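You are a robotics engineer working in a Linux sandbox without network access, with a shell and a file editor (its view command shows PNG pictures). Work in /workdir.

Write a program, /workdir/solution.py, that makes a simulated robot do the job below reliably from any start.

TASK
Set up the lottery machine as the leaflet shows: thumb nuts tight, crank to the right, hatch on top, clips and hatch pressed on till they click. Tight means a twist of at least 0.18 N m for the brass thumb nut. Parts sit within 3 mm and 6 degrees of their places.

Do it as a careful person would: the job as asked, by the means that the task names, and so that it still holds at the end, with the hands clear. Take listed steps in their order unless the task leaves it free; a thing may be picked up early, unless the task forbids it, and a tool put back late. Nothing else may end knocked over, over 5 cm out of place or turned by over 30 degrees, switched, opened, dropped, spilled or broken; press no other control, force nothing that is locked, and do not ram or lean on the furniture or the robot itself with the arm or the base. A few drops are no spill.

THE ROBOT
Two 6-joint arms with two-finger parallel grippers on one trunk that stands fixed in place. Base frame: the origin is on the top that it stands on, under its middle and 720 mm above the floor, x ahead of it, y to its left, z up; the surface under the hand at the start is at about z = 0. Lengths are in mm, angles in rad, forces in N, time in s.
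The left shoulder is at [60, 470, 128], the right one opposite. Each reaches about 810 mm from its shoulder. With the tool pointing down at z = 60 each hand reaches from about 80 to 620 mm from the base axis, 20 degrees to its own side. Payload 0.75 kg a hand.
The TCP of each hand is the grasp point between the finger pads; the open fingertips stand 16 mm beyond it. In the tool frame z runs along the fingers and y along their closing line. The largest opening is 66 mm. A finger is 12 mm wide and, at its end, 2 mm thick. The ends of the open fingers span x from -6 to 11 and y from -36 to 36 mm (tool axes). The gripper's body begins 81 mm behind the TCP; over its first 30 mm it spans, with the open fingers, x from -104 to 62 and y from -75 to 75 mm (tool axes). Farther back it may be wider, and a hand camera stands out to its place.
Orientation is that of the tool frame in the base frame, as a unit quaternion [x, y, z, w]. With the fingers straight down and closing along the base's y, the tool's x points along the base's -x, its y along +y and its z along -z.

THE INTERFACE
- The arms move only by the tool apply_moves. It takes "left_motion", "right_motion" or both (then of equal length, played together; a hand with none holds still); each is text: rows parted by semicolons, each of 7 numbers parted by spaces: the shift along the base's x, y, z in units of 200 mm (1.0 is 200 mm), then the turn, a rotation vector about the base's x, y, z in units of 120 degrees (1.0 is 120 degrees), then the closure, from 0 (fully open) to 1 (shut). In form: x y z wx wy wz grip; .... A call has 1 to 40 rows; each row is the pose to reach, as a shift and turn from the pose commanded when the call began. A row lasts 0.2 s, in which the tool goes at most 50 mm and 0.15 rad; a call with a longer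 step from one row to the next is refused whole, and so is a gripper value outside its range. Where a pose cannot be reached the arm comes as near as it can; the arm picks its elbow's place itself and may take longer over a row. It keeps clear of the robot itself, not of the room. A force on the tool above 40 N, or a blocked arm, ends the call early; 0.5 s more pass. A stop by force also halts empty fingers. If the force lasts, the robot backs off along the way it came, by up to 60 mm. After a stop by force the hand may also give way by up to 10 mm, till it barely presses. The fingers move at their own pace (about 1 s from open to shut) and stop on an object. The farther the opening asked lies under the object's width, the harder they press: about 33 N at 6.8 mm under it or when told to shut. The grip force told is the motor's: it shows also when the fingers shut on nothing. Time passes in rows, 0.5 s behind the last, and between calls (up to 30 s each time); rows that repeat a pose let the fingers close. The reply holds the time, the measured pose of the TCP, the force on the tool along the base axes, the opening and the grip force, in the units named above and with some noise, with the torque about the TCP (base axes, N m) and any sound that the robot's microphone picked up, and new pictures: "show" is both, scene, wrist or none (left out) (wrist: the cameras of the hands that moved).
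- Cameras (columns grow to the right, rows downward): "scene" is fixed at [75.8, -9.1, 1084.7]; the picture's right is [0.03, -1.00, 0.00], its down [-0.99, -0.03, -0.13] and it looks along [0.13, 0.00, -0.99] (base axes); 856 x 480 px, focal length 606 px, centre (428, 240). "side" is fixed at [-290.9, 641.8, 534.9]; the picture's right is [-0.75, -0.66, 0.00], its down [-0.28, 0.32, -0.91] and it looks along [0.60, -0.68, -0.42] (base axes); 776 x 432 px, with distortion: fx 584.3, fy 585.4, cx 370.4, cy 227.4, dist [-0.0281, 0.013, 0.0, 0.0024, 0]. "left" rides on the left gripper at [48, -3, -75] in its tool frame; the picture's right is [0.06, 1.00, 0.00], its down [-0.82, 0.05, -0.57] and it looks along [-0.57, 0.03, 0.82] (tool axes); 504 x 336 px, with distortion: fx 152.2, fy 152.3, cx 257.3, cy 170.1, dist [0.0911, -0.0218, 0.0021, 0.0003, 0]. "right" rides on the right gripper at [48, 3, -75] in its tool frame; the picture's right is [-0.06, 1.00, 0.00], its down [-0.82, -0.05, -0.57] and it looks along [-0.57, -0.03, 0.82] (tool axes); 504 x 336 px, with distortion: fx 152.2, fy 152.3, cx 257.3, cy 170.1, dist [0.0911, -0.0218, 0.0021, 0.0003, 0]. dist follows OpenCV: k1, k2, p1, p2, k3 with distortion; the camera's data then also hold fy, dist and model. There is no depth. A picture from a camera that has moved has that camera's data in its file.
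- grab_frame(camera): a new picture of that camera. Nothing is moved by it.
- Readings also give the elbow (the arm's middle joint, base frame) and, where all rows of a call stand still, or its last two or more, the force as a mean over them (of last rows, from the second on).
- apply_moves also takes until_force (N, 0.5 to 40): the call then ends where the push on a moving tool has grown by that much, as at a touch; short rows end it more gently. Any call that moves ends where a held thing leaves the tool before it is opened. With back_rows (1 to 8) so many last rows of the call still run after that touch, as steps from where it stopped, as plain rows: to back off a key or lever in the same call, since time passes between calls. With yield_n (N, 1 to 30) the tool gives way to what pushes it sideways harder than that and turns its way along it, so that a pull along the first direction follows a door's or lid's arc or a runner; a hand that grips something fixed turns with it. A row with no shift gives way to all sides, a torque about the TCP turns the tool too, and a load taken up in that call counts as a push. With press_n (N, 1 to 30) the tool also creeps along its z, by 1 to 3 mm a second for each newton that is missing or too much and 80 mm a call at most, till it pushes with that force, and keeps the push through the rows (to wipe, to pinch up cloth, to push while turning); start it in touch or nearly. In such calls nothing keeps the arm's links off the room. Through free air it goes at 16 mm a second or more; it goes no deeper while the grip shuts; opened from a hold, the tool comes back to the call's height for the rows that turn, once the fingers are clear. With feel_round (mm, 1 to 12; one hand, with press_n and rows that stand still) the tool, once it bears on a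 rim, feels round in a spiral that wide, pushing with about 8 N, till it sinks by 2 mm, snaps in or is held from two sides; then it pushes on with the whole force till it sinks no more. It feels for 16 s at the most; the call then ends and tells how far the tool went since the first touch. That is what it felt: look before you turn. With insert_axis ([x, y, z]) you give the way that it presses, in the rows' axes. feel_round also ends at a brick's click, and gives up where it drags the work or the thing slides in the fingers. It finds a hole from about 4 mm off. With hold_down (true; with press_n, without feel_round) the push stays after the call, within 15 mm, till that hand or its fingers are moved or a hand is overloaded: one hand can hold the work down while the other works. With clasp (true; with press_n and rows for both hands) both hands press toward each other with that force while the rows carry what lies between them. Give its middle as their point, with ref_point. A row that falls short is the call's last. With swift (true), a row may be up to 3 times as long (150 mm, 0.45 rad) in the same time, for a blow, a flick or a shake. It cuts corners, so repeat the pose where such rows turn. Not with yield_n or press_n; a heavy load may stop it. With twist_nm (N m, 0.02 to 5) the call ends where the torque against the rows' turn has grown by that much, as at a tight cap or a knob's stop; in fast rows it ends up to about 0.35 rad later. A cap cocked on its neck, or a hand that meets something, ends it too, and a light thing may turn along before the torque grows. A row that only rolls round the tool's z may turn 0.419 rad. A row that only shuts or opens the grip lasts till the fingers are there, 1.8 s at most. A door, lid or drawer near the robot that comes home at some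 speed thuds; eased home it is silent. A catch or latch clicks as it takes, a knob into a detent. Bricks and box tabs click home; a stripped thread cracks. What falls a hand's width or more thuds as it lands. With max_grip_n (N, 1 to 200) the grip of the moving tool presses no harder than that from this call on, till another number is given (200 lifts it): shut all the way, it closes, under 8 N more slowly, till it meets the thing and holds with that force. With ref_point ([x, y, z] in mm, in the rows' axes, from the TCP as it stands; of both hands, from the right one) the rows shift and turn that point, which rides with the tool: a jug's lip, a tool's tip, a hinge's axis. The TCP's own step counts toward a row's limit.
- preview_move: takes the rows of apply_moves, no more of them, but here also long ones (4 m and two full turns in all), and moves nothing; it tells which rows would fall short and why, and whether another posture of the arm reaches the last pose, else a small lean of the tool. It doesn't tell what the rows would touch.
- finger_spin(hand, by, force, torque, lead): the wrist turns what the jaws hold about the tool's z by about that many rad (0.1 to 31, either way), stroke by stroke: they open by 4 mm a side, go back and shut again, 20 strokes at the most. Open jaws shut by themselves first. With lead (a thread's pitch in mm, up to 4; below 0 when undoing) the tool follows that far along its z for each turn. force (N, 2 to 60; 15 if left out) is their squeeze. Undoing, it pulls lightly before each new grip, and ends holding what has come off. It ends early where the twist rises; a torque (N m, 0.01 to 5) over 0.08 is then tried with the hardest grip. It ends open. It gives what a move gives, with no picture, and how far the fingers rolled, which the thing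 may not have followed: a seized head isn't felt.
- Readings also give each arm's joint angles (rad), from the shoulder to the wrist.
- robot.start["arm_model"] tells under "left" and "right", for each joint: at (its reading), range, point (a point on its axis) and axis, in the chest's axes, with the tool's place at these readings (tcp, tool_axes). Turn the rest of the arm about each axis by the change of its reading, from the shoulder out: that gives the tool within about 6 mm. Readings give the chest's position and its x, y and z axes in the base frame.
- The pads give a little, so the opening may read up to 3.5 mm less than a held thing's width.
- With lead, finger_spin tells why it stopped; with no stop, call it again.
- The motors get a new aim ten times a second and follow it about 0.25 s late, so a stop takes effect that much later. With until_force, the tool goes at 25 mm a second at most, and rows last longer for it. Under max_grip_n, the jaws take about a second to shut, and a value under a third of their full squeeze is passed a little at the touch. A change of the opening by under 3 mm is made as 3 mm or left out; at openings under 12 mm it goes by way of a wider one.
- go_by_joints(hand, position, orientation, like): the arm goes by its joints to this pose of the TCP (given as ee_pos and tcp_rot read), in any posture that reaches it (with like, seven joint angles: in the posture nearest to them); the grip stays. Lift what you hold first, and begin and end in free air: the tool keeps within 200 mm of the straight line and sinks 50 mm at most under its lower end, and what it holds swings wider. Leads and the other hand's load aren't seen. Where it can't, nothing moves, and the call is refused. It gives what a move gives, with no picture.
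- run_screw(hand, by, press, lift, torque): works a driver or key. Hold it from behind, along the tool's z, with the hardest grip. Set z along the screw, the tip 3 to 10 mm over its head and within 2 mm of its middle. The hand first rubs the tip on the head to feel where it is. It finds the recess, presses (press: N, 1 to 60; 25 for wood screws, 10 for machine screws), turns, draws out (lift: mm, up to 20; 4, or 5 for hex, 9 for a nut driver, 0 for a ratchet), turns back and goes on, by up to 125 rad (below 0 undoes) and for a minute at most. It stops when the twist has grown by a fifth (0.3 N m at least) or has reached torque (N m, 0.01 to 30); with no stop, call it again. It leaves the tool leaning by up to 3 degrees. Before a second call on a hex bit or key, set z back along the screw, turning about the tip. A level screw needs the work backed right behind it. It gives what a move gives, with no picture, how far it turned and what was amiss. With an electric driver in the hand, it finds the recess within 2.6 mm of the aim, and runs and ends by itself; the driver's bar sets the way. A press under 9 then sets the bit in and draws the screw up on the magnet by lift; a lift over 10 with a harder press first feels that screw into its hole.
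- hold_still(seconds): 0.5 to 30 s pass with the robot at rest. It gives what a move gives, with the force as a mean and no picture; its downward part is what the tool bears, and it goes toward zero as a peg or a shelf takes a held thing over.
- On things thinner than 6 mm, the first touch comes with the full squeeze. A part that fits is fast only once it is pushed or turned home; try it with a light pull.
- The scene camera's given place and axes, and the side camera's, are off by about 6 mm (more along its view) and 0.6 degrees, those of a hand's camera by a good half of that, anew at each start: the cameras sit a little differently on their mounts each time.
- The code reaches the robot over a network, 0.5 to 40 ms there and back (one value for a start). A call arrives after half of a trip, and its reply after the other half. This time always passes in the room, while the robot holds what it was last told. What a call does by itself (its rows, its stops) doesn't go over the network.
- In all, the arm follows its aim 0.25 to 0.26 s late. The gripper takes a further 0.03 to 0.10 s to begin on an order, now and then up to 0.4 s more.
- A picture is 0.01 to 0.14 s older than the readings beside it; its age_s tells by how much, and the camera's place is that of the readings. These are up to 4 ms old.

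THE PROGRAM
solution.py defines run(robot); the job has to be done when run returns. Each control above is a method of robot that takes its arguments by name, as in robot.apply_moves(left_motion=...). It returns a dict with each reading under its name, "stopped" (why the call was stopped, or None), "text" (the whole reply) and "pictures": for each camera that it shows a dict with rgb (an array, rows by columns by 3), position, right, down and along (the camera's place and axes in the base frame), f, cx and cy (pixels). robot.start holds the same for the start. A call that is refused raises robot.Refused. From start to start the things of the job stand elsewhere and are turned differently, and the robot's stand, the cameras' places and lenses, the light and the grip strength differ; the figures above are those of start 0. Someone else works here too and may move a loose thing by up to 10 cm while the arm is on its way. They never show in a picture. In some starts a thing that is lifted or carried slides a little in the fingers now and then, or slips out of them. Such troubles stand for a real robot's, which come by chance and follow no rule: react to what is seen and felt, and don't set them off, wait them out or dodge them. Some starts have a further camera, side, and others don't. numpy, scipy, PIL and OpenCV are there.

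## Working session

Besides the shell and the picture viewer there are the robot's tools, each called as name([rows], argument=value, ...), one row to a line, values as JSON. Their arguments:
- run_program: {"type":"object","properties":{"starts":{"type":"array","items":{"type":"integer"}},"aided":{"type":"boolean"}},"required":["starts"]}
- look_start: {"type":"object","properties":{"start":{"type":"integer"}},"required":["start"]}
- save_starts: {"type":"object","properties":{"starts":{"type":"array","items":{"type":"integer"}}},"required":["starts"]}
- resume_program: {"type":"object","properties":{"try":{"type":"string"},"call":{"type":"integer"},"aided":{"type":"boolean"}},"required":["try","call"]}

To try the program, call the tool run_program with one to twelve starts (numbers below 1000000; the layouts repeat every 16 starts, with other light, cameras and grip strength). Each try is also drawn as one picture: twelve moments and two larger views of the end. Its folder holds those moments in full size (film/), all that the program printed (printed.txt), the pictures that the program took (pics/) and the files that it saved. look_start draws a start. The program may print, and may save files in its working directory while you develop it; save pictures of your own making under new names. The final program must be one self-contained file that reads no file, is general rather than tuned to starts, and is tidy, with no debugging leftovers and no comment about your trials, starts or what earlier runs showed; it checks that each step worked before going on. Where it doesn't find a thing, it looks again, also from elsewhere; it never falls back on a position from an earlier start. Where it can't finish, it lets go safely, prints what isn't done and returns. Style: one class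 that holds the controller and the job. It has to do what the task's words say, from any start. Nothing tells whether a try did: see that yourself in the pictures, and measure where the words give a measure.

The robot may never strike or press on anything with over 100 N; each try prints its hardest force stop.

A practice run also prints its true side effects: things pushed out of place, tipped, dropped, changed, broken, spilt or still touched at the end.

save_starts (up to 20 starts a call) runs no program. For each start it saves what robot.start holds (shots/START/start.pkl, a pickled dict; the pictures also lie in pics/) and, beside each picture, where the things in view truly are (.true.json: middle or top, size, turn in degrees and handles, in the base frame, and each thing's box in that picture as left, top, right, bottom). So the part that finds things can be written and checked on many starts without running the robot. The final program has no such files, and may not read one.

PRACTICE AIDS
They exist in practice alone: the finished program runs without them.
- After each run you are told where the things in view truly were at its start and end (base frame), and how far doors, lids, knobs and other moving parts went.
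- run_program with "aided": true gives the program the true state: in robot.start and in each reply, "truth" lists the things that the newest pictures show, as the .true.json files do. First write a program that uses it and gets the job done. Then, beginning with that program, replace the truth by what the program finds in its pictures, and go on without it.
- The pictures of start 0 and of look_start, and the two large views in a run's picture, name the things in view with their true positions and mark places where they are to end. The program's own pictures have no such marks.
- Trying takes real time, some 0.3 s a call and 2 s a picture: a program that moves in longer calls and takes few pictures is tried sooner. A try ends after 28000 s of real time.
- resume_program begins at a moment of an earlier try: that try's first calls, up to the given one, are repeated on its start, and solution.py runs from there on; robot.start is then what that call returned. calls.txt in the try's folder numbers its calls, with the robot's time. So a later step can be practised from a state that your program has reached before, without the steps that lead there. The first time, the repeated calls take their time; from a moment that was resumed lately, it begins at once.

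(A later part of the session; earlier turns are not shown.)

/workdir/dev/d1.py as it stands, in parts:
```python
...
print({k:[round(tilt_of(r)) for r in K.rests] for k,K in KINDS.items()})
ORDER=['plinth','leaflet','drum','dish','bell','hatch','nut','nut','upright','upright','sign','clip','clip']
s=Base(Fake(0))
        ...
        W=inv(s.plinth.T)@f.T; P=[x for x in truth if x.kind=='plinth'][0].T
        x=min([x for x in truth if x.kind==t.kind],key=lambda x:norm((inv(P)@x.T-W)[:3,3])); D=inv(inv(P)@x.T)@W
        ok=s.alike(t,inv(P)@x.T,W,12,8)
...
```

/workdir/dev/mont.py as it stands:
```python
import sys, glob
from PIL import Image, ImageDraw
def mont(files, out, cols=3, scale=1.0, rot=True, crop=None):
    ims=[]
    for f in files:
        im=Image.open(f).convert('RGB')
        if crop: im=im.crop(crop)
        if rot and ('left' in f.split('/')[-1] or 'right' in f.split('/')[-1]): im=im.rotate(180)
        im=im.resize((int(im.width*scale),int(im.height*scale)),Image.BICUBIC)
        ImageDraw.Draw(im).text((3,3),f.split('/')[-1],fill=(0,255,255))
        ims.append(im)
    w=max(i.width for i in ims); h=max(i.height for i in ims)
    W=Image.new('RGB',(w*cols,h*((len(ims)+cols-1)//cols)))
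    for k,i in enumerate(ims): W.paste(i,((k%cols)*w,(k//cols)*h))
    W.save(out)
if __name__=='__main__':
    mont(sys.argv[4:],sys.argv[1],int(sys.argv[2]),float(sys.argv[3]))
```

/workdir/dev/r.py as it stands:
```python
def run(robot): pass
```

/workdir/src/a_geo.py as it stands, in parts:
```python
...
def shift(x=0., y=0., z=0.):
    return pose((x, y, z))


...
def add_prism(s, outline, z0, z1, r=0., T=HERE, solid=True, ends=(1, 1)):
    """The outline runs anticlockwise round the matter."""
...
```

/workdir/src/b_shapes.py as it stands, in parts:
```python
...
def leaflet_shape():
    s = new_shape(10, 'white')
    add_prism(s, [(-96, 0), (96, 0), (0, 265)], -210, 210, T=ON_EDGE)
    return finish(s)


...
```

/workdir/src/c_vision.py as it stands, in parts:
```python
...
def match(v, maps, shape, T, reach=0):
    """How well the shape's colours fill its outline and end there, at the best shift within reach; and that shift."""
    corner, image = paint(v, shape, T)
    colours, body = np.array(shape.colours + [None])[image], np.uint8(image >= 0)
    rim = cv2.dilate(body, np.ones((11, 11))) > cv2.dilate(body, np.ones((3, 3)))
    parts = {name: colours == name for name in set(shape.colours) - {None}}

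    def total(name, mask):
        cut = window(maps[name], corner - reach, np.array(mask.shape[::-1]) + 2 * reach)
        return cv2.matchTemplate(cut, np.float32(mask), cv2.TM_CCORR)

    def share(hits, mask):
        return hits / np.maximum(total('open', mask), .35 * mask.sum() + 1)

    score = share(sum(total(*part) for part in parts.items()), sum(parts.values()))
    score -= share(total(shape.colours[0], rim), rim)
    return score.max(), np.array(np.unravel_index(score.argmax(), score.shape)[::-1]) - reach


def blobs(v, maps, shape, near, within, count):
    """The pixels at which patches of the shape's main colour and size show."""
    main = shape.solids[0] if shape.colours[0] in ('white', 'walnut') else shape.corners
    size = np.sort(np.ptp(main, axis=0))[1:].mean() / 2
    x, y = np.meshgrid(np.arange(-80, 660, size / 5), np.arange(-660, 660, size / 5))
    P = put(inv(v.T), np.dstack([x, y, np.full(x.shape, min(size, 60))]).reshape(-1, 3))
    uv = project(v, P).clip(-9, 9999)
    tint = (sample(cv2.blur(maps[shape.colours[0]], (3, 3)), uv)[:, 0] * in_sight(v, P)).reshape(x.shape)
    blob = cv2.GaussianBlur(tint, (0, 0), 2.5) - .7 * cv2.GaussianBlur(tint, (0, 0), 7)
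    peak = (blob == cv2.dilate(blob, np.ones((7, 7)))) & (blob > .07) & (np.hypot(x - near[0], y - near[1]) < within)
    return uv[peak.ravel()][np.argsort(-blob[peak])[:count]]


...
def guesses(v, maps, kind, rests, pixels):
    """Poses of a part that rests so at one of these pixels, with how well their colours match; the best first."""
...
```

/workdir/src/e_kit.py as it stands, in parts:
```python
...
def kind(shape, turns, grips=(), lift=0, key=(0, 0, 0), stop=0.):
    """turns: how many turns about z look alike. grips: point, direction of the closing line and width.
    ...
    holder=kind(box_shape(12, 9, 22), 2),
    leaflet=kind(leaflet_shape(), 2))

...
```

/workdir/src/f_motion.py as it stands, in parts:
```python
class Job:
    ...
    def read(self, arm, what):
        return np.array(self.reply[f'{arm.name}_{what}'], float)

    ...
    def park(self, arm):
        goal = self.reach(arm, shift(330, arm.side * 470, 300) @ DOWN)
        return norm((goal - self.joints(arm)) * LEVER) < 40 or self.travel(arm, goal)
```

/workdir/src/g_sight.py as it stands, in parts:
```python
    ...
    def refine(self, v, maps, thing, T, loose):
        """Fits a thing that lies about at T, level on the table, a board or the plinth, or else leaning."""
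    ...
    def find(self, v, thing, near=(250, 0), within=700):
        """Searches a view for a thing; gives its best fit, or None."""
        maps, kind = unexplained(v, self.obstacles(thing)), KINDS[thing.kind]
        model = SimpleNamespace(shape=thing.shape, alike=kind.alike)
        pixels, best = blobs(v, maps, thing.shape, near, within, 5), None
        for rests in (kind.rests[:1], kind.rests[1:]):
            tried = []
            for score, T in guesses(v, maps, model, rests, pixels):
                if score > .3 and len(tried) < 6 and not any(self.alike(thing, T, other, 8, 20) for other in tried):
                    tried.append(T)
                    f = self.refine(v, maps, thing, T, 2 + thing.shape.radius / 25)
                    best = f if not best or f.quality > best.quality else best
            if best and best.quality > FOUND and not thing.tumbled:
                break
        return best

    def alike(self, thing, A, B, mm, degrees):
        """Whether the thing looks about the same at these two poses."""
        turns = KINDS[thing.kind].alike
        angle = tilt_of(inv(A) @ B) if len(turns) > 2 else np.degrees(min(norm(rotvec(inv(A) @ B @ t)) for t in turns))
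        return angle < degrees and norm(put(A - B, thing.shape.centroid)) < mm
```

View /workdir/start0/pics/000_scene.png

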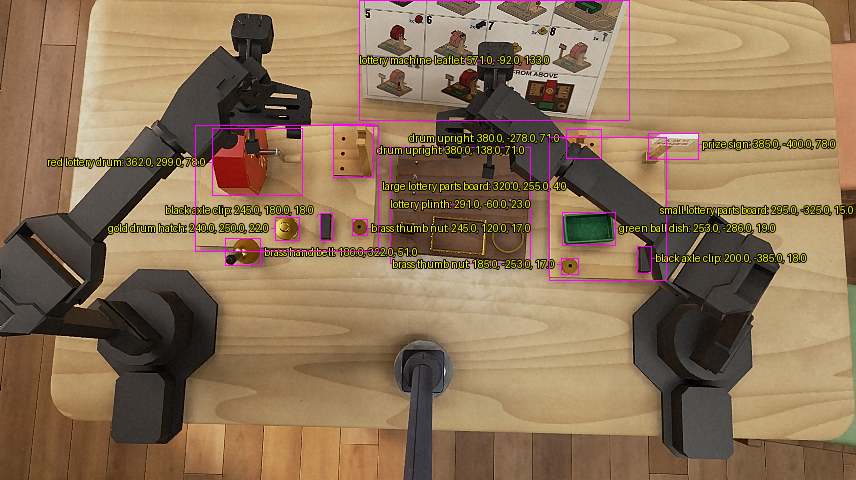

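View /workdir/start0/pics/000_side.png

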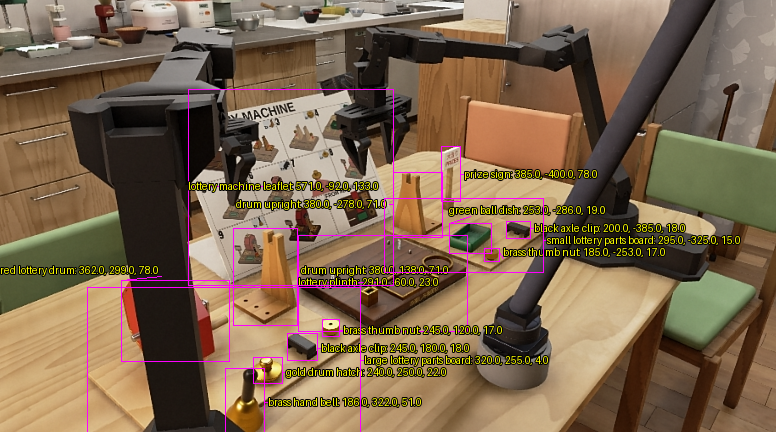

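```bash
cd /workdir; python3 - <<'E'
import re
def sub(f,a,b,n=1):
    s=open(f).read(); assert a in s,(f,a); open(f,'w').write(s.replace(a,b,n))
sub('src/b_shapes.py',"add_prism(s, [(-96, 0), (96, 0), (0, 265)]","add_prism(s, [(-96, 0), (96, 0), (45, 265)]")
sub('src/e_kit.py',"leaflet=kind(leaflet_shape(), 2))","leaflet=kind(leaflet_shape(), 1))")
sub('src/f_motion.py',"shift(330, arm.side * 470, 300)","shift(330, arm.side * 560, 300)")
sub('src/c_vision.py',"""    score = share(sum(total(*part) for part in parts.items()), sum(parts.values()))
""","""    weights = {name: np.sqrt(mask.sum()) for name, mask in parts.items()}
    score = sum(share(total(name, mask), mask) * weights[name] for name, mask in parts.items()) / (sum(weights.values()) + 1e-6)
""")
sub('src/c_vision.py',"""    peak = (blob == cv2.dilate(blob, np.ones((7, 7)))) & (blob > .07) & (np.hypot(x - near[0], y - near[1]) < within)
""","""    peak = (blob == cv2.dilate(blob, np.ones((7, 7)))) & (blob > .07) & (np.hypot(x - near[0], y - near[1]) < within)
    peak &= x < 520 + size
""")
sub('src/g_sight.py',"""        pixels, best = blobs(v, maps, thing.shape, near, within, 5), None
        for rests in (kind.rests[:1], kind.rests[1:]):
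            tried = []
            for score, T in guesses(v, maps, model, rests, pixels):
                if score > .3 and len(tried) < 6 and not any(self.alike(thing, T, other, 8, 20) for other in tried):
                    tried.append(T)
                    f = self.refine(v, maps, thing, T, 2 + thing.shape.radius / 25)
                    best = f if not best or f.quality > best.quality else best
""","""        pixels, best = blobs(v, maps, thing.shape, near, within, 12), None
        for rests in (kind.rests[:1], kind.rests[1:]):
            tried, candidates = [], guesses(v, maps, model, rests, pixels)
            for score, T in candidates:
                if score < max(.2, .7 * candidates[0][0]) or len(tried) > 6 or tried and best.quality > .5:
                    break
                if not any(self.alike(thing, T, other, 8, 20) for other in tried):
                    tried.append(T)
                    f = self.refine(v, maps, thing, T, 2 + thing.shape.radius / 25)
                    best = f if not best or f.quality > best.quality else best
""")
sub('dev/d1.py',"ORDER=['plinth','leaflet','drum','dish','bell','hatch','nut','nut','upright','upright','sign','clip','clip']","ORDER=['plinth','leaflet','drum','dish','hatch','nut','nut','bell','upright','upright','sign','clip','clip']")
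sub('dev/d1.py',"        x=min([x for x in truth if x.kind==t.kind]","        if not [x for x in truth if x.kind==t.kind]: out.append(t.kind+' notruth %.2f'%f.quality); continue\n        x=min([x for x in truth if x.kind==t.kind]")
E
./mk dev/x3.py dev/r.py; cd tmp; (python3 ../dev/d1.py 16 17 18 19 20 21 22 23 > d_a.txt 2>&1 & python3 ../dev/d1.py 24 25 26 27 28 29 30 31 > d_b.txt 2>&1; wait); cat d_a.txt d_b.txt
```

```text
{'plinth': [0], 'upright': [0, 101, 116, 101, 90], 'nut': [0, 90, 180, 46], 'dish': [0, 90, 90, 180], 'drum': [0, 112, 68, 90, 90, 90, 90, 123, 45, 90, 135, 105, 75, 45, 90, 75, 105, 135, 180, 90, 51, 51, 115, 115], 'clip': [0, 90, 90, 180], 'hatch': [0, 125, 90, 180], 'sign': [0, 90, 77, 77, 90, 180], 'bell': [0, 100, 180], 'holder': [0], 'leaflet': [0]}
16 15s pli 0.60/0.74 lea 0.71/0.62 dru 0.62/0.87 dis 0.55/0.85 hat 0.64/0.83 nut 0.66/0.67 nut 0.72/0.68 bel 0.56/0.38 !![ -2.   1.   1.   9.   9. -80.] upr 0.60/0.71 upr 0.55/0.70 sig 0.56/0.66 cli 0.75/0.70 cli 0.78/0.68
17 17s pli 0.63/0.76 lea 0.61/0.56 dru 0.66/0.88 dis 0.61/0.86 hat 0.66/0.81 nut 0.69/0.71 nut 0.68/0.71 bel 0.72/0.61 upr 0.58/0.74 upr 0.57/0.65 sig 0.60/0.67 cli 0.71/0.73 cli 0.66/0.66
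18 14s pli 0.66/0.74 lea 0.63/0.65 dru 0.67/0.85 dis 0.63/0.88 hat 0.65/0.86 nut 0.72/0.73 nut 0.73/0.75 bel 0.62/0.58 upr 0.69/0.49 upr 0.62/0.48 sig 0.68/0.71 !![   1.    2.   -0.   -0.   -0. -179.] cli 0.66/0.72 cli 0.72/0.72
19 8s pli 0.56/0.77 lea 0.63/0.49 !![ 3. 15.  1. -0. -0.  0.] dru 0.65/0.88 !![ -5.   0.   1.  -0.   0. 180.] dis 0.69/0.89 hat 0.65/0.91 nut 0.72/0.82 nut 0.70/0.79 bel 0.76/0.68 upr 0.63/0.73 upr 0.64/0.73 sig 0.68/0.69 !![   3.    3.    1.   -0.   -0. -180.] cli 0.70/0.78 cli 0.71/0.75
20 13s pli 0.62/0.73 lea 0.62/0.58 dru 0.64/0.85 dis 0.67/0.88 hat 0.69/0.84 nut 0.71/0.75 nut 0.77/0.73 bel 0.56/0.39 !![  -5.    1.   -8.   16.    6. -135.] upr 0.66/0.69 upr 0.59/0.59 sig 0.62/0.58 !![  -5.    1.    2.    0.   -0. -178.] cli 0.79/0.72 cli 0.74/0.71
21 14s pli 0.61/0.73 lea 0.59/0.60 !![  1. -14.   1.  -0.  -0.   1.] dru 0.68/0.89 dis 0.79/0.94 hat 0.70/0.87 nut 0.70/0.82 nut 0.73/0.79 bel 0.59/0.50 upr 0.63/0.51 upr 0.61/0.51 sig 0.66/0.71 !![  10.    5.    2.    4.    1. -180.] cli 0.69/0.79 cli 0.65/0.77
22 16s pli 0.63/0.77 lea 0.69/0.59 dru 0.67/0.88 dis 0.62/0.92 hat 0.63/0.86 nut 0.70/0.73 nut 0.77/0.74 bel 0.61/0.61 upr 0.58/0.67 upr 0.64/0.58 sig 0.49/0.53 cli 0.71/0.71 cli 0.78/0.68
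23 19s pli 0.64/0.72 leaflet notruth 0.39 dru 0.66/0.90 dis 0.65/0.86 hat 0.62/0.85 nut 0.69/0.67 nut 0.72/0.69 bel 0.59/0.58 upr 0.64/0.60 upr 0.63/0.57 sig 0.60/0.60 cli 0.73/0.69 cli 0.55/0.43 !![ 373. -185.    8.   14.    7. -117.]
{'plinth': [0], 'upright': [0, 101, 116, 101, 90], 'nut': [0, 90, 180, 46], 'dish': [0, 90, 90, 180], 'drum': [0, 112, 68, 90, 90, 90, 90, 123, 45, 90, 135, 105, 75, 45, 90, 75, 105, 135, 180, 90, 51, 51, 115, 115], 'clip': [0, 90, 90, 180], 'hatch': [0, 125, 90, 180], 'sign': [0, 90, 77, 77, 90, 180], 'bell': [0, 100, 180], 'holder': [0], 'leaflet': [0]}
24 13s pli 0.60/0.75 lea 0.60/0.55 dru 0.66/0.87 dis 0.62/0.86 hat 0.62/0.84 nut 0.67/0.69 nut 0.65/0.67 bel 0.66/0.61 upr 0.61/0.70 upr 0.62/0.62 sig 0.62/0.63 cli 0.73/0.74 cli 0.67/0.70
25 12s pli 0.71/0.77 lea 0.60/0.62 dru 0.68/0.86 dis 0.66/0.84 hat 0.61/0.88 nut 0.76/0.76 nut 0.70/0.73 bel 0.70/0.66 upr 0.70/0.63 upr 0.67/0.59 sig 0.59/0.54 !![   1.    2.   -5.    0.    0. -178.] cli 0.79/0.74 cli 0.72/0.70
26 13s pli 0.62/0.73 leaflet NONE dru 0.73/0.87 dis 0.56/0.91 hat 0.68/0.82 nut 0.75/0.73 nut 0.73/0.68 bel 0.38/0.65 !![  4.  19.  24.  71. -61.  29.] upr 0.60/0.66 upr 0.56/0.77 sig 0.64/0.66 cli 0.71/0.69 cli 0.71/0.71
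27 14s pli 0.63/0.75 lea 0.76/0.71 dru 0.68/0.89 dis 0.70/0.88 hat 0.70/0.83 nut 0.72/0.70 nut 0.72/0.69 bel 0.61/0.61 upr 0.61/0.62 upr 0.58/0.57 sig 0.60/0.69 !![   2.   -1.    1.   -0.    0. -180.] cli 0.68/0.71 cli 0.78/0.73
28 14s pli 0.73/0.78 lea 0.78/0.64 dru 0.70/0.88 dis 0.75/0.88 hat 0.63/0.92 nut 0.70/0.82 nut 0.72/0.78 bel 0.60/0.56 upr 0.60/0.62 upr 0.66/0.54 sig 0.64/0.65 !![   2.    3.   -7.   -0.    0. -180.] cli 0.73/0.74 cli 0.68/0.73
29 13s pli 0.76/0.73 lea 0.73/0.66 dru 0.72/0.87 dis 0.72/0.89 hat 0.67/0.90 nut 0.74/0.81 nut 0.70/0.78 bel 0.70/0.73 upr 0.70/0.67 upr 0.64/0.65 sig 0.73/0.58 !![   1.    5.   -6.   -0.    0. -179.] cli 0.71/0.79 cli 0.69/0.78
30 13s pli 0.64/0.71 lea 0.70/0.64 dru 0.74/0.89 dis 0.74/0.91 hat 0.71/0.90 nut 0.73/0.82 nut 0.79/0.84 bel 0.73/0.73 upr 0.67/0.52 upr 0.67/0.47 sig 0.67/0.68 !![  5.   2.   1.  -0.   0. 180.] cli 0.67/0.79 cli 0.75/0.80
31 17s pli 0.71/0.75 lea 0.71/0.59 dru 0.63/0.89 dis 0.65/0.90 hat 0.61/0.88 nut 0.72/0.81 nut 0.74/0.80 bel 0.61/0.71 upr 0.68/0.62 upr 0.63/0.61 sig 0.68/0.59 !![   2.    3.   -8.   -0.   -0. -180.] cli 0.68/0.77 cli 0.62/0.77
```

```bash
cd /workdir/tmp; python3 ../dev/mont.py m.png 2 0.75 d16.png d19.png d23.png d26.png
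```

```text
(no output)
```

View /workdir/tmp/m.png

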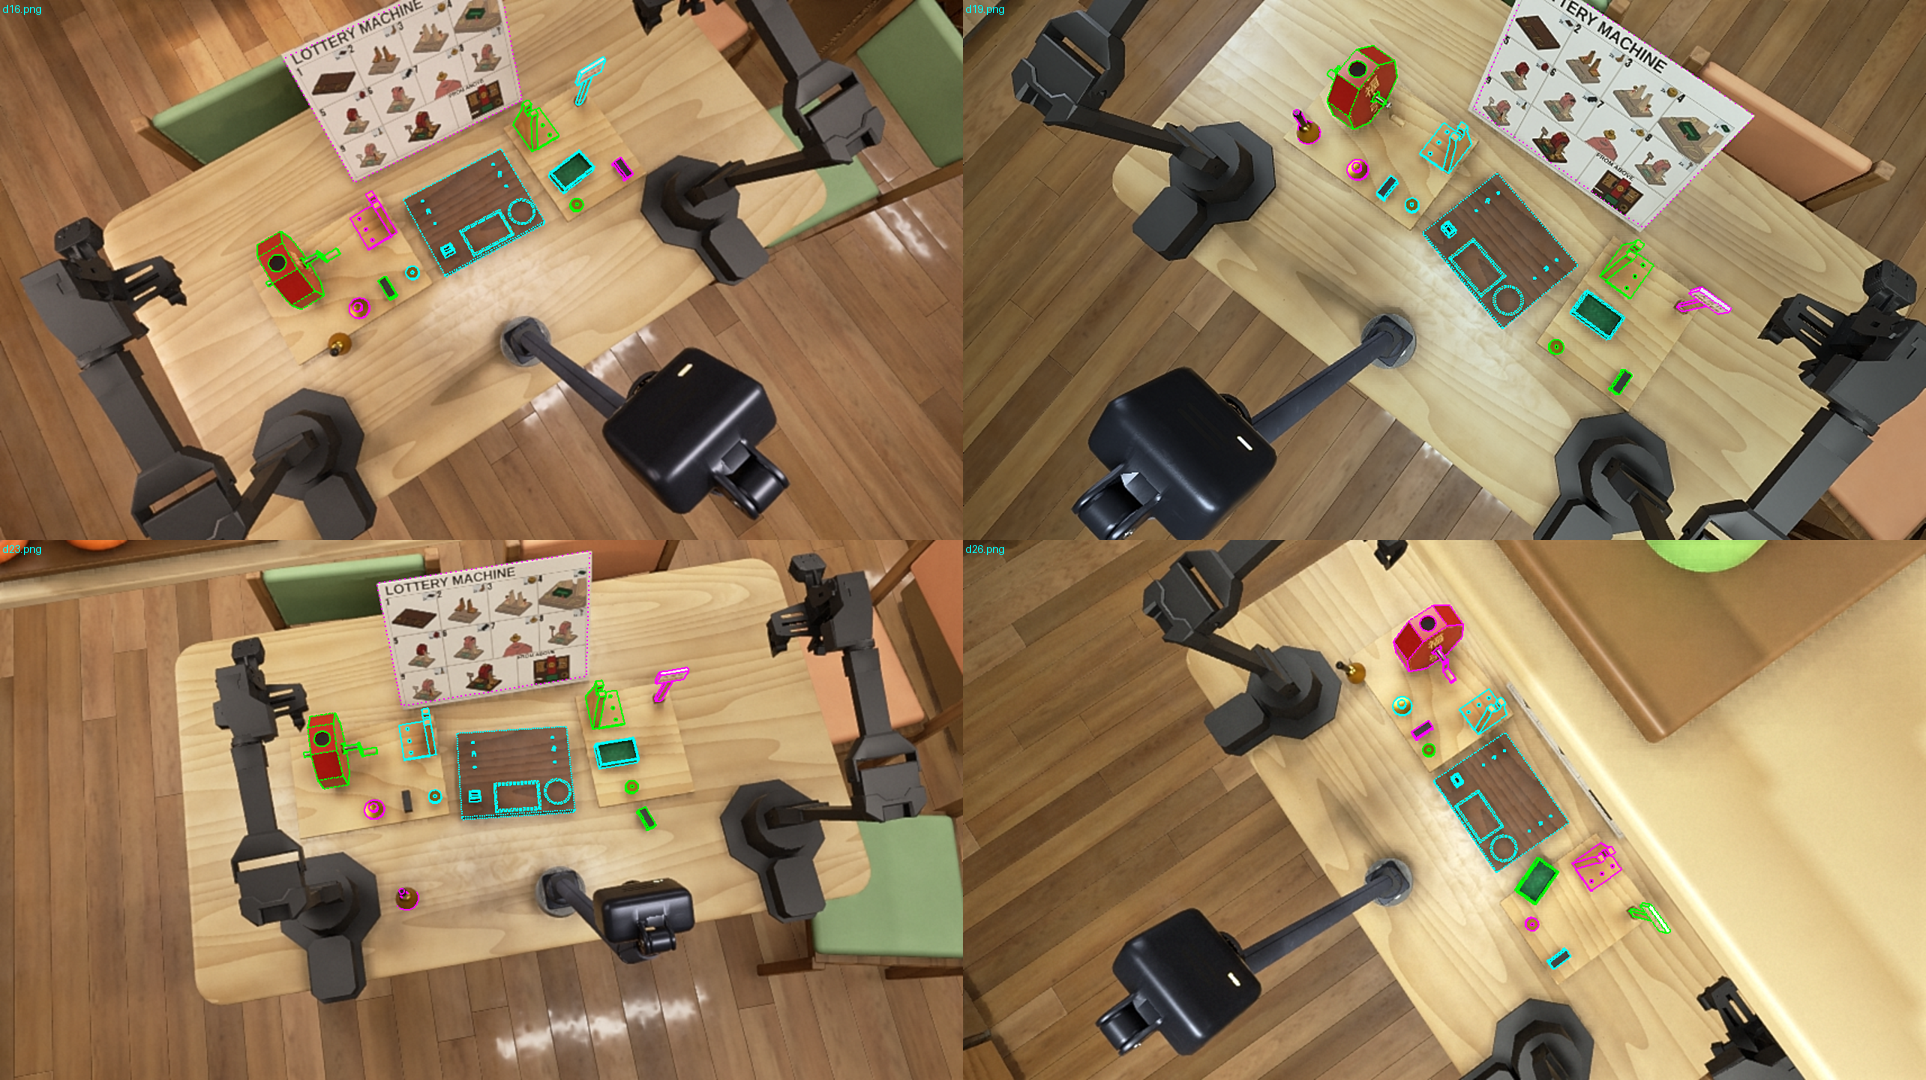

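```bash
cd /workdir; for r in 015 016 017 018 019 020 021; do echo "=== $r"; ls runs/${r}_start0 | grep -v '^o_' | tr '\n' ' '; echo; grep -v '^   see' runs/${r}_start0/log.txt | cut -c1-210 | awk 'NR<=3 || NR%9==0' | head -14; done
```

```text
=== 015
calls.txt film film.png log.txt pics printed.txt solution.py state_163.pkl 
101 ease pad [2.21 0.03 6.71] lag [-0.34 -0.71  0.05] F [ 0.9 -3.   1.1] M [0.04 0.04 0.06] w 24.1 33.2 t 226.70
   truth [([336.0, 23.0, 46.0], -115.0, 0, [37.0, 54.0])]
103 turned pad [ 2.02 -0.03  6.51] lag [-0.33 -0.58 -0.46] F [ 0.6 -1.8  0.8] M [-0.12  0.07  0.09] w 24.1 33.4 t 228.20
111 shut pad [-0.69 -0.05  8.53] lag [-0.05  0.32  0.05] F [-2.2  4.7  0.1] M [-0.15  0.03 -0.03] w 24.0 33.1 t 238.80
123 back pad [-0.21 -0.35  7.86] lag [ 0.    0.   -0.02] F [-2.8  3.4 -2.3] M [-0.12  0.    0.01] w 34.1 0.0 t 256.50
134 turned pad [-0.2   0.25  7.08] lag [-0.19  0.06 -0.07] F [ 3.  -4.   2.1] M [ 0.19  0.1  -0.02] w 24.1 32.9 t 271.90
146 shut pad [1.34 0.85 7.13] lag [-0.07 -0.09 -0.02] F [ 3.5 -3.8 -0.1] M [ 0.    0.11 -0.03] w 24.1 32.9 t 288.10
   truth [([336.0, 23.0, 43.0], 44.0, 0, [34.0, 51.0])]
=== 016
calls.txt film film.png log.txt pics printed.txt solution.py state_207.pkl state_215.pkl 
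164 turned pad [0.04 0.33 6.43] lag [-0.32 -0.17 -0.11] F [ 3.1 -4.2  3.5] M [0.16 0.18 0.1 ] w 24.2 32.6 t 317.10
   truth [([336.0, 23.0, 43.0], -46.0, 0, [34.0, 51.0])]
169 turned pad [0.16 0.26 3.54] lag [ 0.03 -0.08 -0.36] F [-2.8  2.2  0.4] M [-0.23  0.07  0.15] w 24.2 33.4 t 324.80
   truth [([336.0, 23.0, 42.0], 43.0, 0, [33.0, 50.0])]
left_ee_pos: [330.1, 15.6, 60.4]
right_tcp_rot: [-0.014, 0.999, 0.031, -0.004]
chest axes: [[1.0, 0.0, 0.0], [0.0, 1.0, 0.0], [0.0, 0.0, 1.0]]
218 a 17 pad [-0.18 -0.49 -0.45] lag [ 0.02 -0.03 -0.15] F [-0.1 -1.2 -0.8] M [-0.07  0.03 -0.04] w 25.9 32.8 t 401.60
227 a 10 pad [-0.17 -0.43 -0.42] lag [ 0.03  0.09 -0.39] F [-2.1  1.9  0.6] M [-0.22 -0.05  0.16] w 25.9 33.1 t 409.60
236 a 3 pad [-0.29 -0.15 -0.22] lag [-0.09  0.04 -0.49] F [ 0.6  0.4 -0.6] M [-0.11  0.02  0.12] w 25.9 32.7 t 417.60
   truth [([336.0, 24.0, 41.0], -140.0, 0, [33.0, 50.0])]
254 a -12 pad [-0.09 -0.34 -0.39] lag [-0.03  0.17 -0.46] F [ 2.  -1.2  0.1] M [-0.18  0.02  0.13] w 25.9 32.6 t 434.80
263 a -19 pad [-0.14 -0.38 -0.3 ] lag [-0.13  0.1  -0.31] F [ 0.5 -2.9 -0.3] M [-0.12  0.04  0.08] w 25.9 32.9 t 442.80
=== 017
calls.txt film film.png log.txt pics printed.txt solution.py state_224.pkl 
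217 ready pad [ 1.21 -0.28 -0.14] lag [ 0.04  0.02 -0.12] F [-0.3  1.1 -1.5] M [-0.16 -0.01  0.  ] w 32.9 0.0 t 401.40 real 6.42
   truth [([336.0, 24.0, 42.0], -116.0, 0, [33.0, 50.0])]
219 4 strokes hold 0 pad [-0.49 -0.14 -0.09] lag [ 0.3   0.2  -0.95] F [ 4.5 -6.5  4.1] M [-0.01 -0.05  0.14] w 26.2 15.8 t 409.70 real 24.58
== state seated at call 224, t=427.1, cpu=1
=== 018
calls.txt film film.png log.txt pics printed.txt solution.py state_243.pkl 
   truth [([337.0, 23.0, 40.0], -148.0, 0, [32.0, 49.0])]
226 4 strokes hold 1 pad [-1.56  1.72  1.01] lag [ 0.06  0.18 -0.95] F [-2.3  6.3  0.3] M [-0.23 -0.02  0.15] w 24.5 13.5 t 437.10 real 23.10
   truth [([337.0, 23.0, 40.0], 45.0, 0, [31.0, 48.0])]
   truth [([339.0, 22.0, 39.0], 72.0, 0, [31.0, 48.0])]
   truth [([340.0, 21.0, 39.0], -135.0, 0, [30.0, 47.0])]
   truth [([340.0, 21.0, 39.0], -136.0, 0, [30.0, 47.0])]
   truth [([340.0, 20.0, 39.0], -136.0, 0, [30.0, 47.0])]
=== 019
calls.txt film film.png log.txt pics printed.txt solution.py state_101.pkl state_95.pkl 
dish right lean 9.81 cam 0.17
  84 at grip [-0.5  0.3 -0.3] [-0.3 -0.1  0.1] F [-2.2 -2.1  0.2] w 66.0 0.1
  85 shut [-0.8  0.8 -0.5] [-0.1 -0.   0.1] F [-0.6  0.9 -0.2] w 50.8 32.7
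== state hover dish at call 95, t=215.5, cpu=3
  114 lifted [-1.6  2.7 -4.4] [0.3 0.6 0.3] F [-0.6  0.8 -5.5] w 51.6 33.0
=== 020
calls.txt film film.png log.txt pics printed.txt solution.py state_120.pkl state_128.pkl state_148.pkl state_162.pkl state_186.pkl state_200.pkl state_221.pkl state_235.pkl state_259.pkl state_267.pkl 
drum left lean 49.52 cam 0.76
  110 at grip [-0.2 -0.2 -0.4] [ 0.   0.1 -0.1] F [-1.4  0.7 -2.7] w 66.0 0.1
  111 shut [ 0.2  0.5 -0. ] [ 0.  -0.1  0.2] F [-1.3  3.7  0. ] w 51.6 32.3
== state hover drum at call 120, t=272.0, cpu=8
  135 at grip [-0.4 -0.3  0.7] [ 0.2 -0.2 -0.1] F [-0.2 -0.8 -1.2] w 58.6 0.1
  150 down 0 key [1.72 0.41 2.4 ] tilt [   0.61    0.2  -179.88]   F [-0.6  0.3  0.2] w 43.8 33.0
  RESULT clip [ -1.05   0.5   -2.65 -13.35  -0.36 178.77]
  172 at grip [-0.8  2.4 18.3] [-0.1  0.4 -0.3] F [-0.7  0.9  2.9] w 58.8 0.0
  188 down 0 key [ 0.57  0.15 -0.88] tilt [ -0.43   0.06 179.97]   F [-3.  -2.9 -2.6] w 0.0 24.7
  RESULT clip [ -16.25   -3.3     1.38   -0.04    0.72 -172.45]
  221 hover key [-2.35 -1.28  9.72] tilt [  0.67   0.49 179.96]   F [-5.1 11.2 -7.2] w 15.3 33.0
  229 press 24 key [-2.7  -3.01  2.75] tilt [  0.91   0.33 179.64]   F [ 1.2 -2.  24.4] w 15.1 33.2
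   call 235 ['stops so far: 1, the hardest at 40 N']
   call 241 ['stops so far: 1, the hardest at 40 N']
=== 021
calls.txt film film.png log.txt pics preview.pkl printed.txt solution.py 
  124 key [0.14 0.14 1.11] tilt [ 0.06 -0.29  0.21]   F [  2.6 -11.1  -1.1] w 51.6 33.3
125 held 278.10 tilt 0 [330.0, -83.0, 135.0] seen [ 0.19  0.21  1.15  0.16 -0.31  0.2 ] score 0.74
127 open 279.70 tilt 10 [331.0, -83.0, 134.0] seen [ 0.07  0.87 -0.54 -9.42 -0.25  0.24] score 0.70
141 open 301.80 tilt 11 [330.0, -84.0, 134.0] seen [ 1.32  0.89 -0.26 10.5   0.14  0.12] score 0.74
```

```bash
cd /workdir; cat runs/018_start0/log.txt | cut -c1-200; echo; head -12 runs/015_start0/log.txt | cut -c1-200; grep -n "" runs/017_start0/log.txt | cut -c1-200 | head -20; cat runs/018_start0/printed.txt | tail -20 | cut -c1-300
```

```text
   truth [([337.0, 23.0, 40.0], -148.0, 0, [32.0, 49.0])]
226 4 strokes hold 1 pad [-1.56  1.72  1.01] lag [ 0.06  0.18 -0.95] F [-2.3  6.3  0.3] M [-0.23 -0.02  0.15] w 24.5 13.5 t 437.10 real 23.10
   truth [([337.0, 23.0, 40.0], 45.0, 0, [31.0, 48.0])]
went 167.00
228 4 strokes hold 1 pad [-1.21  3.59  1.22] lag [-0.35  0.18 -0.85] F [ 1.2 -0.5 -0.9] M [ 0.   -0.14  0.06] w 25.9 19.2 t 447.30 real 40.97
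   truth [([339.0, 22.0, 40.0], -123.0, 0, [31.0, 48.0])]
went 168.00
230 4 strokes hold 1 pad [-1.43  3.73  0.7 ] lag [-0.28  0.09 -1.03] F [1.3 0.9 0.2] M [-0.18  0.    0.17] w 26.0 18.9 t 457.10 real 62.46
   truth [([339.0, 22.0, 39.0], 72.0, 0, [31.0, 48.0])]
went 165.00
232 4 strokes hold 1 pad [-0.91  3.97  0.68] lag [-0.38  0.03 -0.94] F [2.2 0.2 0.1] M [-0.1   0.02  0.14] w 25.9 19.4 t 467.40 real 79.11
   truth [([339.0, 22.0, 39.0], -76.0, 0, [30.0, 47.0])]
went 148.00
234 4 strokes hold 1 pad [-8.52  8.05  1.53] lag [ 0.33  0.88 -1.55] F [2.3 2.8 1.3] M [0.   0.05 0.08] w 23.4 7.9 t 477.10 real 95.46
   truth [([340.0, 21.0, 39.0], -135.0, 0, [30.0, 47.0])]
went 59.00
242 shut pad [ 0.91  3.78 -0.87] lag [-0.48 -0.49 -0.26] F [  7.5 -10.9   3.9] M [0.18 0.12 0.08] w 24.5 33.3 t 485.80 real 111.98
   truth [([340.0, 21.0, 39.0], -135.0, 0, [30.0, 47.0])]
== state seated at call 243, t=485.8, cpu=1
244 a 1 pad [ 0.81  3.77 -0.87] lag [-0.49 -0.48 -1.26] F [-1.6  2.   1. ] M [-0.16 -0.02  0.33] w 24.5 32.3 t 486.80 real 114.14
245 a 2 pad [ 0.71  3.66 -0.9 ] lag [-0.38 -0.53 -1.68] F [-2.7  4.3 -0.5] M [-0.19 -0.17  0.53] w 24.6 33.0 t 487.70 real 115.74
246 a 3 pad [ 0.36  3.62 -0.86] lag [-0.38 -0.34 -1.29] F [-2.8  3.8 -1.1] M [-0.19 -0.18  0.52] w 24.7 33.3 t 488.60 real 117.37
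   truth [([340.0, 21.0, 39.0], -136.0, 0, [30.0, 47.0])]
248 a 4 pad [ 0.46  3.53 -0.89] lag [-0.27 -0.39 -1.65] F [ 1.5 -1.1  1.6] M [ 0.06 -0.13  0.54] w 24.8 33.1 t 489.60 real 119.52
249 a 5 pad [ 0.25  3.45 -0.89] lag [-0.25 -0.37 -1.82] F [-2.5  3.8  0.4] M [-0.21  0.02  0.54] w 24.9 32.8 t 490.50 real 121.32
250 a 6 pad [ 0.12  3.52 -0.86] lag [-0.32 -0.27 -1.68] F [ 5.2 -8.6  3.2] M [0.08 0.02 0.59] w 25.0 32.7 t 491.40 real 123.12
   truth [([340.0, 21.0, 39.0], -136.0, 0, [30.0, 47.0])]
252 a 7 pad [-0.52  3.83 -0.86] lag [-0.29 -0.24 -1.53] F [ 5.3 -8.5  3.2] M [0.22 0.15 0.55] w 25.1 33.2 t 492.40 real 125.42
253 a 8 pad [-0.74  3.86 -0.86] lag [-0.26 -0.22 -1.56] F [ 5.8 -8.8  4. ] M [0.16 0.11 0.51] w 25.2 33.5 t 493.30 real 127.29
254 a 9 pad [-0.95  3.8  -0.85] lag [-0.23 -0.19 -1.42] F [ 5.9 -8.   3.9] M [0.18 0.12 0.53] w 25.3 33.2 t 494.30 real 129.11
255 a 10 pad [-1.27  3.65 -1.02] lag [-0.29 -0.1  -1.36] F [ 1.9 -1.8  2.6] M [-0.01  0.03  0.51] w 25.4 33.1 t 495.20 real 131.04
   truth [([340.0, 20.0, 39.0], -136.0, 0, [30.0, 47.0])]
257 a 12 pad [-1.73  3.73 -0.98] lag [-0.25  0.11 -1.42] F [ 0.9 -0.8  3.2] M [-0.07  0.03  0.47] w 25.5 32.5 t 496.20 real 133.58
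258 a 16 pad [-2.57  3.77 -0.98] lag [-0.12  0.19 -1.28] F [-2.9  5.  -0.3] M [-0.08 -0.02  0.4 ] w 25.7 32.8 t 497.10 real 135.61
259 a 20 pad [-3.85  4.45 -1.11] lag [-0.14  0.42 -0.82] F [0.5 0.6 3.6] M [-0.01 -0.08  0.24] w 25.2 33.1 t 498.00 real 137.46
   truth [([340.0, 20.0, 39.0], -136.0, 0, [30.0, 47.0])]
261 a 24 pad [-4.72  5.25 -0.95] lag [-0.15  0.65 -0.69] F [-2.8  7.2  1.9] M [-0.1  -0.1   0.14] w 24.5 32.7 t 499.00 real 139.76
262 a 28 pad [-5.57  6.1  -1.01] lag [-0.07  0.79 -0.8 ] F [ 2.5 -1.2  6.3] M [0.39 0.03 0.18] w 24.0 33.1 t 499.90 real 141.92
263 a 32 pad [-6.25  6.59 -0.95] lag [ 0.06  0.66 -1.21] F [ 2.6 -0.6  6.1] M [0.4  0.08 0.21] w 23.7 32.9 t 500.80 real 144.05
264 a 36 pad [-6.86  7.21 -1.04] lag [ 0.21  0.68 -1.54] F [-2.4  6.7  3.7] M [ 0.16 -0.13  0.35] w 23.5 33.2 t 501.80 real 146.11
265 a 40 pad [-7.33  7.71 -1.1 ] lag [ 0.13  0.81 -1.85] F [1.7 1.6 6.9] M [0.27 0.22 0.37] w 23.6 33.6 t 502.70 real 148.30
   truth [([341.0, 20.0, 39.0], -136.0, 0, [30.0, 47.0])]

101 ease pad [2.21 0.03 6.71] lag [-0.34 -0.71  0.05] F [ 0.9 -3.   1.1] M [0.04 0.04 0.06] w 24.1 33.2 t 226.70
   truth [([336.0, 23.0, 46.0], -115.0, 0, [37.0, 54.0])]
103 turned pad [ 2.02 -0.03  6.51] lag [-0.33 -0.58 -0.46] F [ 0.6 -1.8  0.8] M [-0.12  0.07  0.09] w 24.1 33.4 t 228.20
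105 back pad [0.43 0.61 8.7 ] lag [-0.18 -0.44 -0.16] F [ 2.1 -2.7 -0.7] M [-0.03  0.1   0.06] w 34.1 0.0 t 231.50
   truth [([336.0, 23.0, 44.0], -134.0, 0, [36.0, 53.0])]
107 shut pad [0.96 0.63 8.66] lag [-0.16 -0.6  -0.16] F [ 2.6 -3.6  0.4] M [0.05 0.08 0.03] w 24.2 33.4 t 232.50
108 turned pad [ 1.47 -0.17  8.6 ] lag [-0.16 -0.2   0.01] F [-0.8 -0.1  1.9] M [-0.08  0.13  0.06] w 24.0 32.9 t 234.60
110 back pad [-0.38  0.35  8.39] lag [-0.03  0.17  0.06] F [ 0.   0.4 -0.3] M [0.08 0.15 0.04] w 34.0 0.1 t 237.70
111 shut pad [-0.69 -0.05  8.53] lag [-0.05  0.32  0.05] F [-2.2  4.7  0.1] M [-0.15  0.03 -0.03] w 24.0 33.1 t 238.80
112 turned pad [-1.03  0.47  8.58] lag [-0.03  0.03 -0.15] F [-1.8  3.6  0.2] M [0.   0.15 0.06] w 24.0 32.6 t 240.90
114 back pad [-0.32 -0.64  7.79] lag [-0.03  0.16  0.07] F [-2.7  3.5 -1.8] M [-0.07  0.02 -0.01] w 34.0 0.0 t 244.00
115 shut pad [-0.76 -0.15  8.02] lag [-0.12  0.23  0.06] F [-3.4  5.6 -0.3] M [-0.14 -0.01  0.01] w 24.1 32.7 t 244.90
1:217 ready pad [ 1.21 -0.28 -0.14] lag [ 0.04  0.02 -0.12] F [-0.3  1.1 -1.5] M [-0.16 -0.01  0.  ] w 32.9 0.0 t 401.40 real 6.42
2:   truth [([336.0, 24.0, 42.0], -116.0, 0, [33.0, 50.0])]
3:219 4 strokes hold 0 pad [-0.49 -0.14 -0.09] lag [ 0.3   0.2  -0.95] F [ 4.5 -6.5  4.1] M [-0.01 -0.05  0.14] w 26.2 15.8 t 409.70 real 24.58
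4:   truth [([336.0, 23.0, 41.0], 109.0, 0, [33.0, 50.0])]
5:221 4 strokes hold 1 pad [-1.09  0.73  0.09] lag [ 0.13  0.08 -0.69] F [0.4 1.4 0.1] M [-0.15  0.02  0.17] w 24.7 6.9 t 419.50 real 42.02
6:   truth [([336.0, 23.0, 41.0], -45.0, 0, [32.0, 49.0])]
7:223 4 strokes hold 0 pad [-0.2   1.13  0.64] lag [ 0.07 -0.08 -1.36] F [ 1.6 -3.5  1.3] M [-0.01  0.08  0.11] w 26.0 12.2 t 427.10 real 58.81
8:   truth [([337.0, 23.0, 40.0], -148.0, 0, [32.0, 49.0])]
9:== state seated at call 224, t=427.1, cpu=1
```

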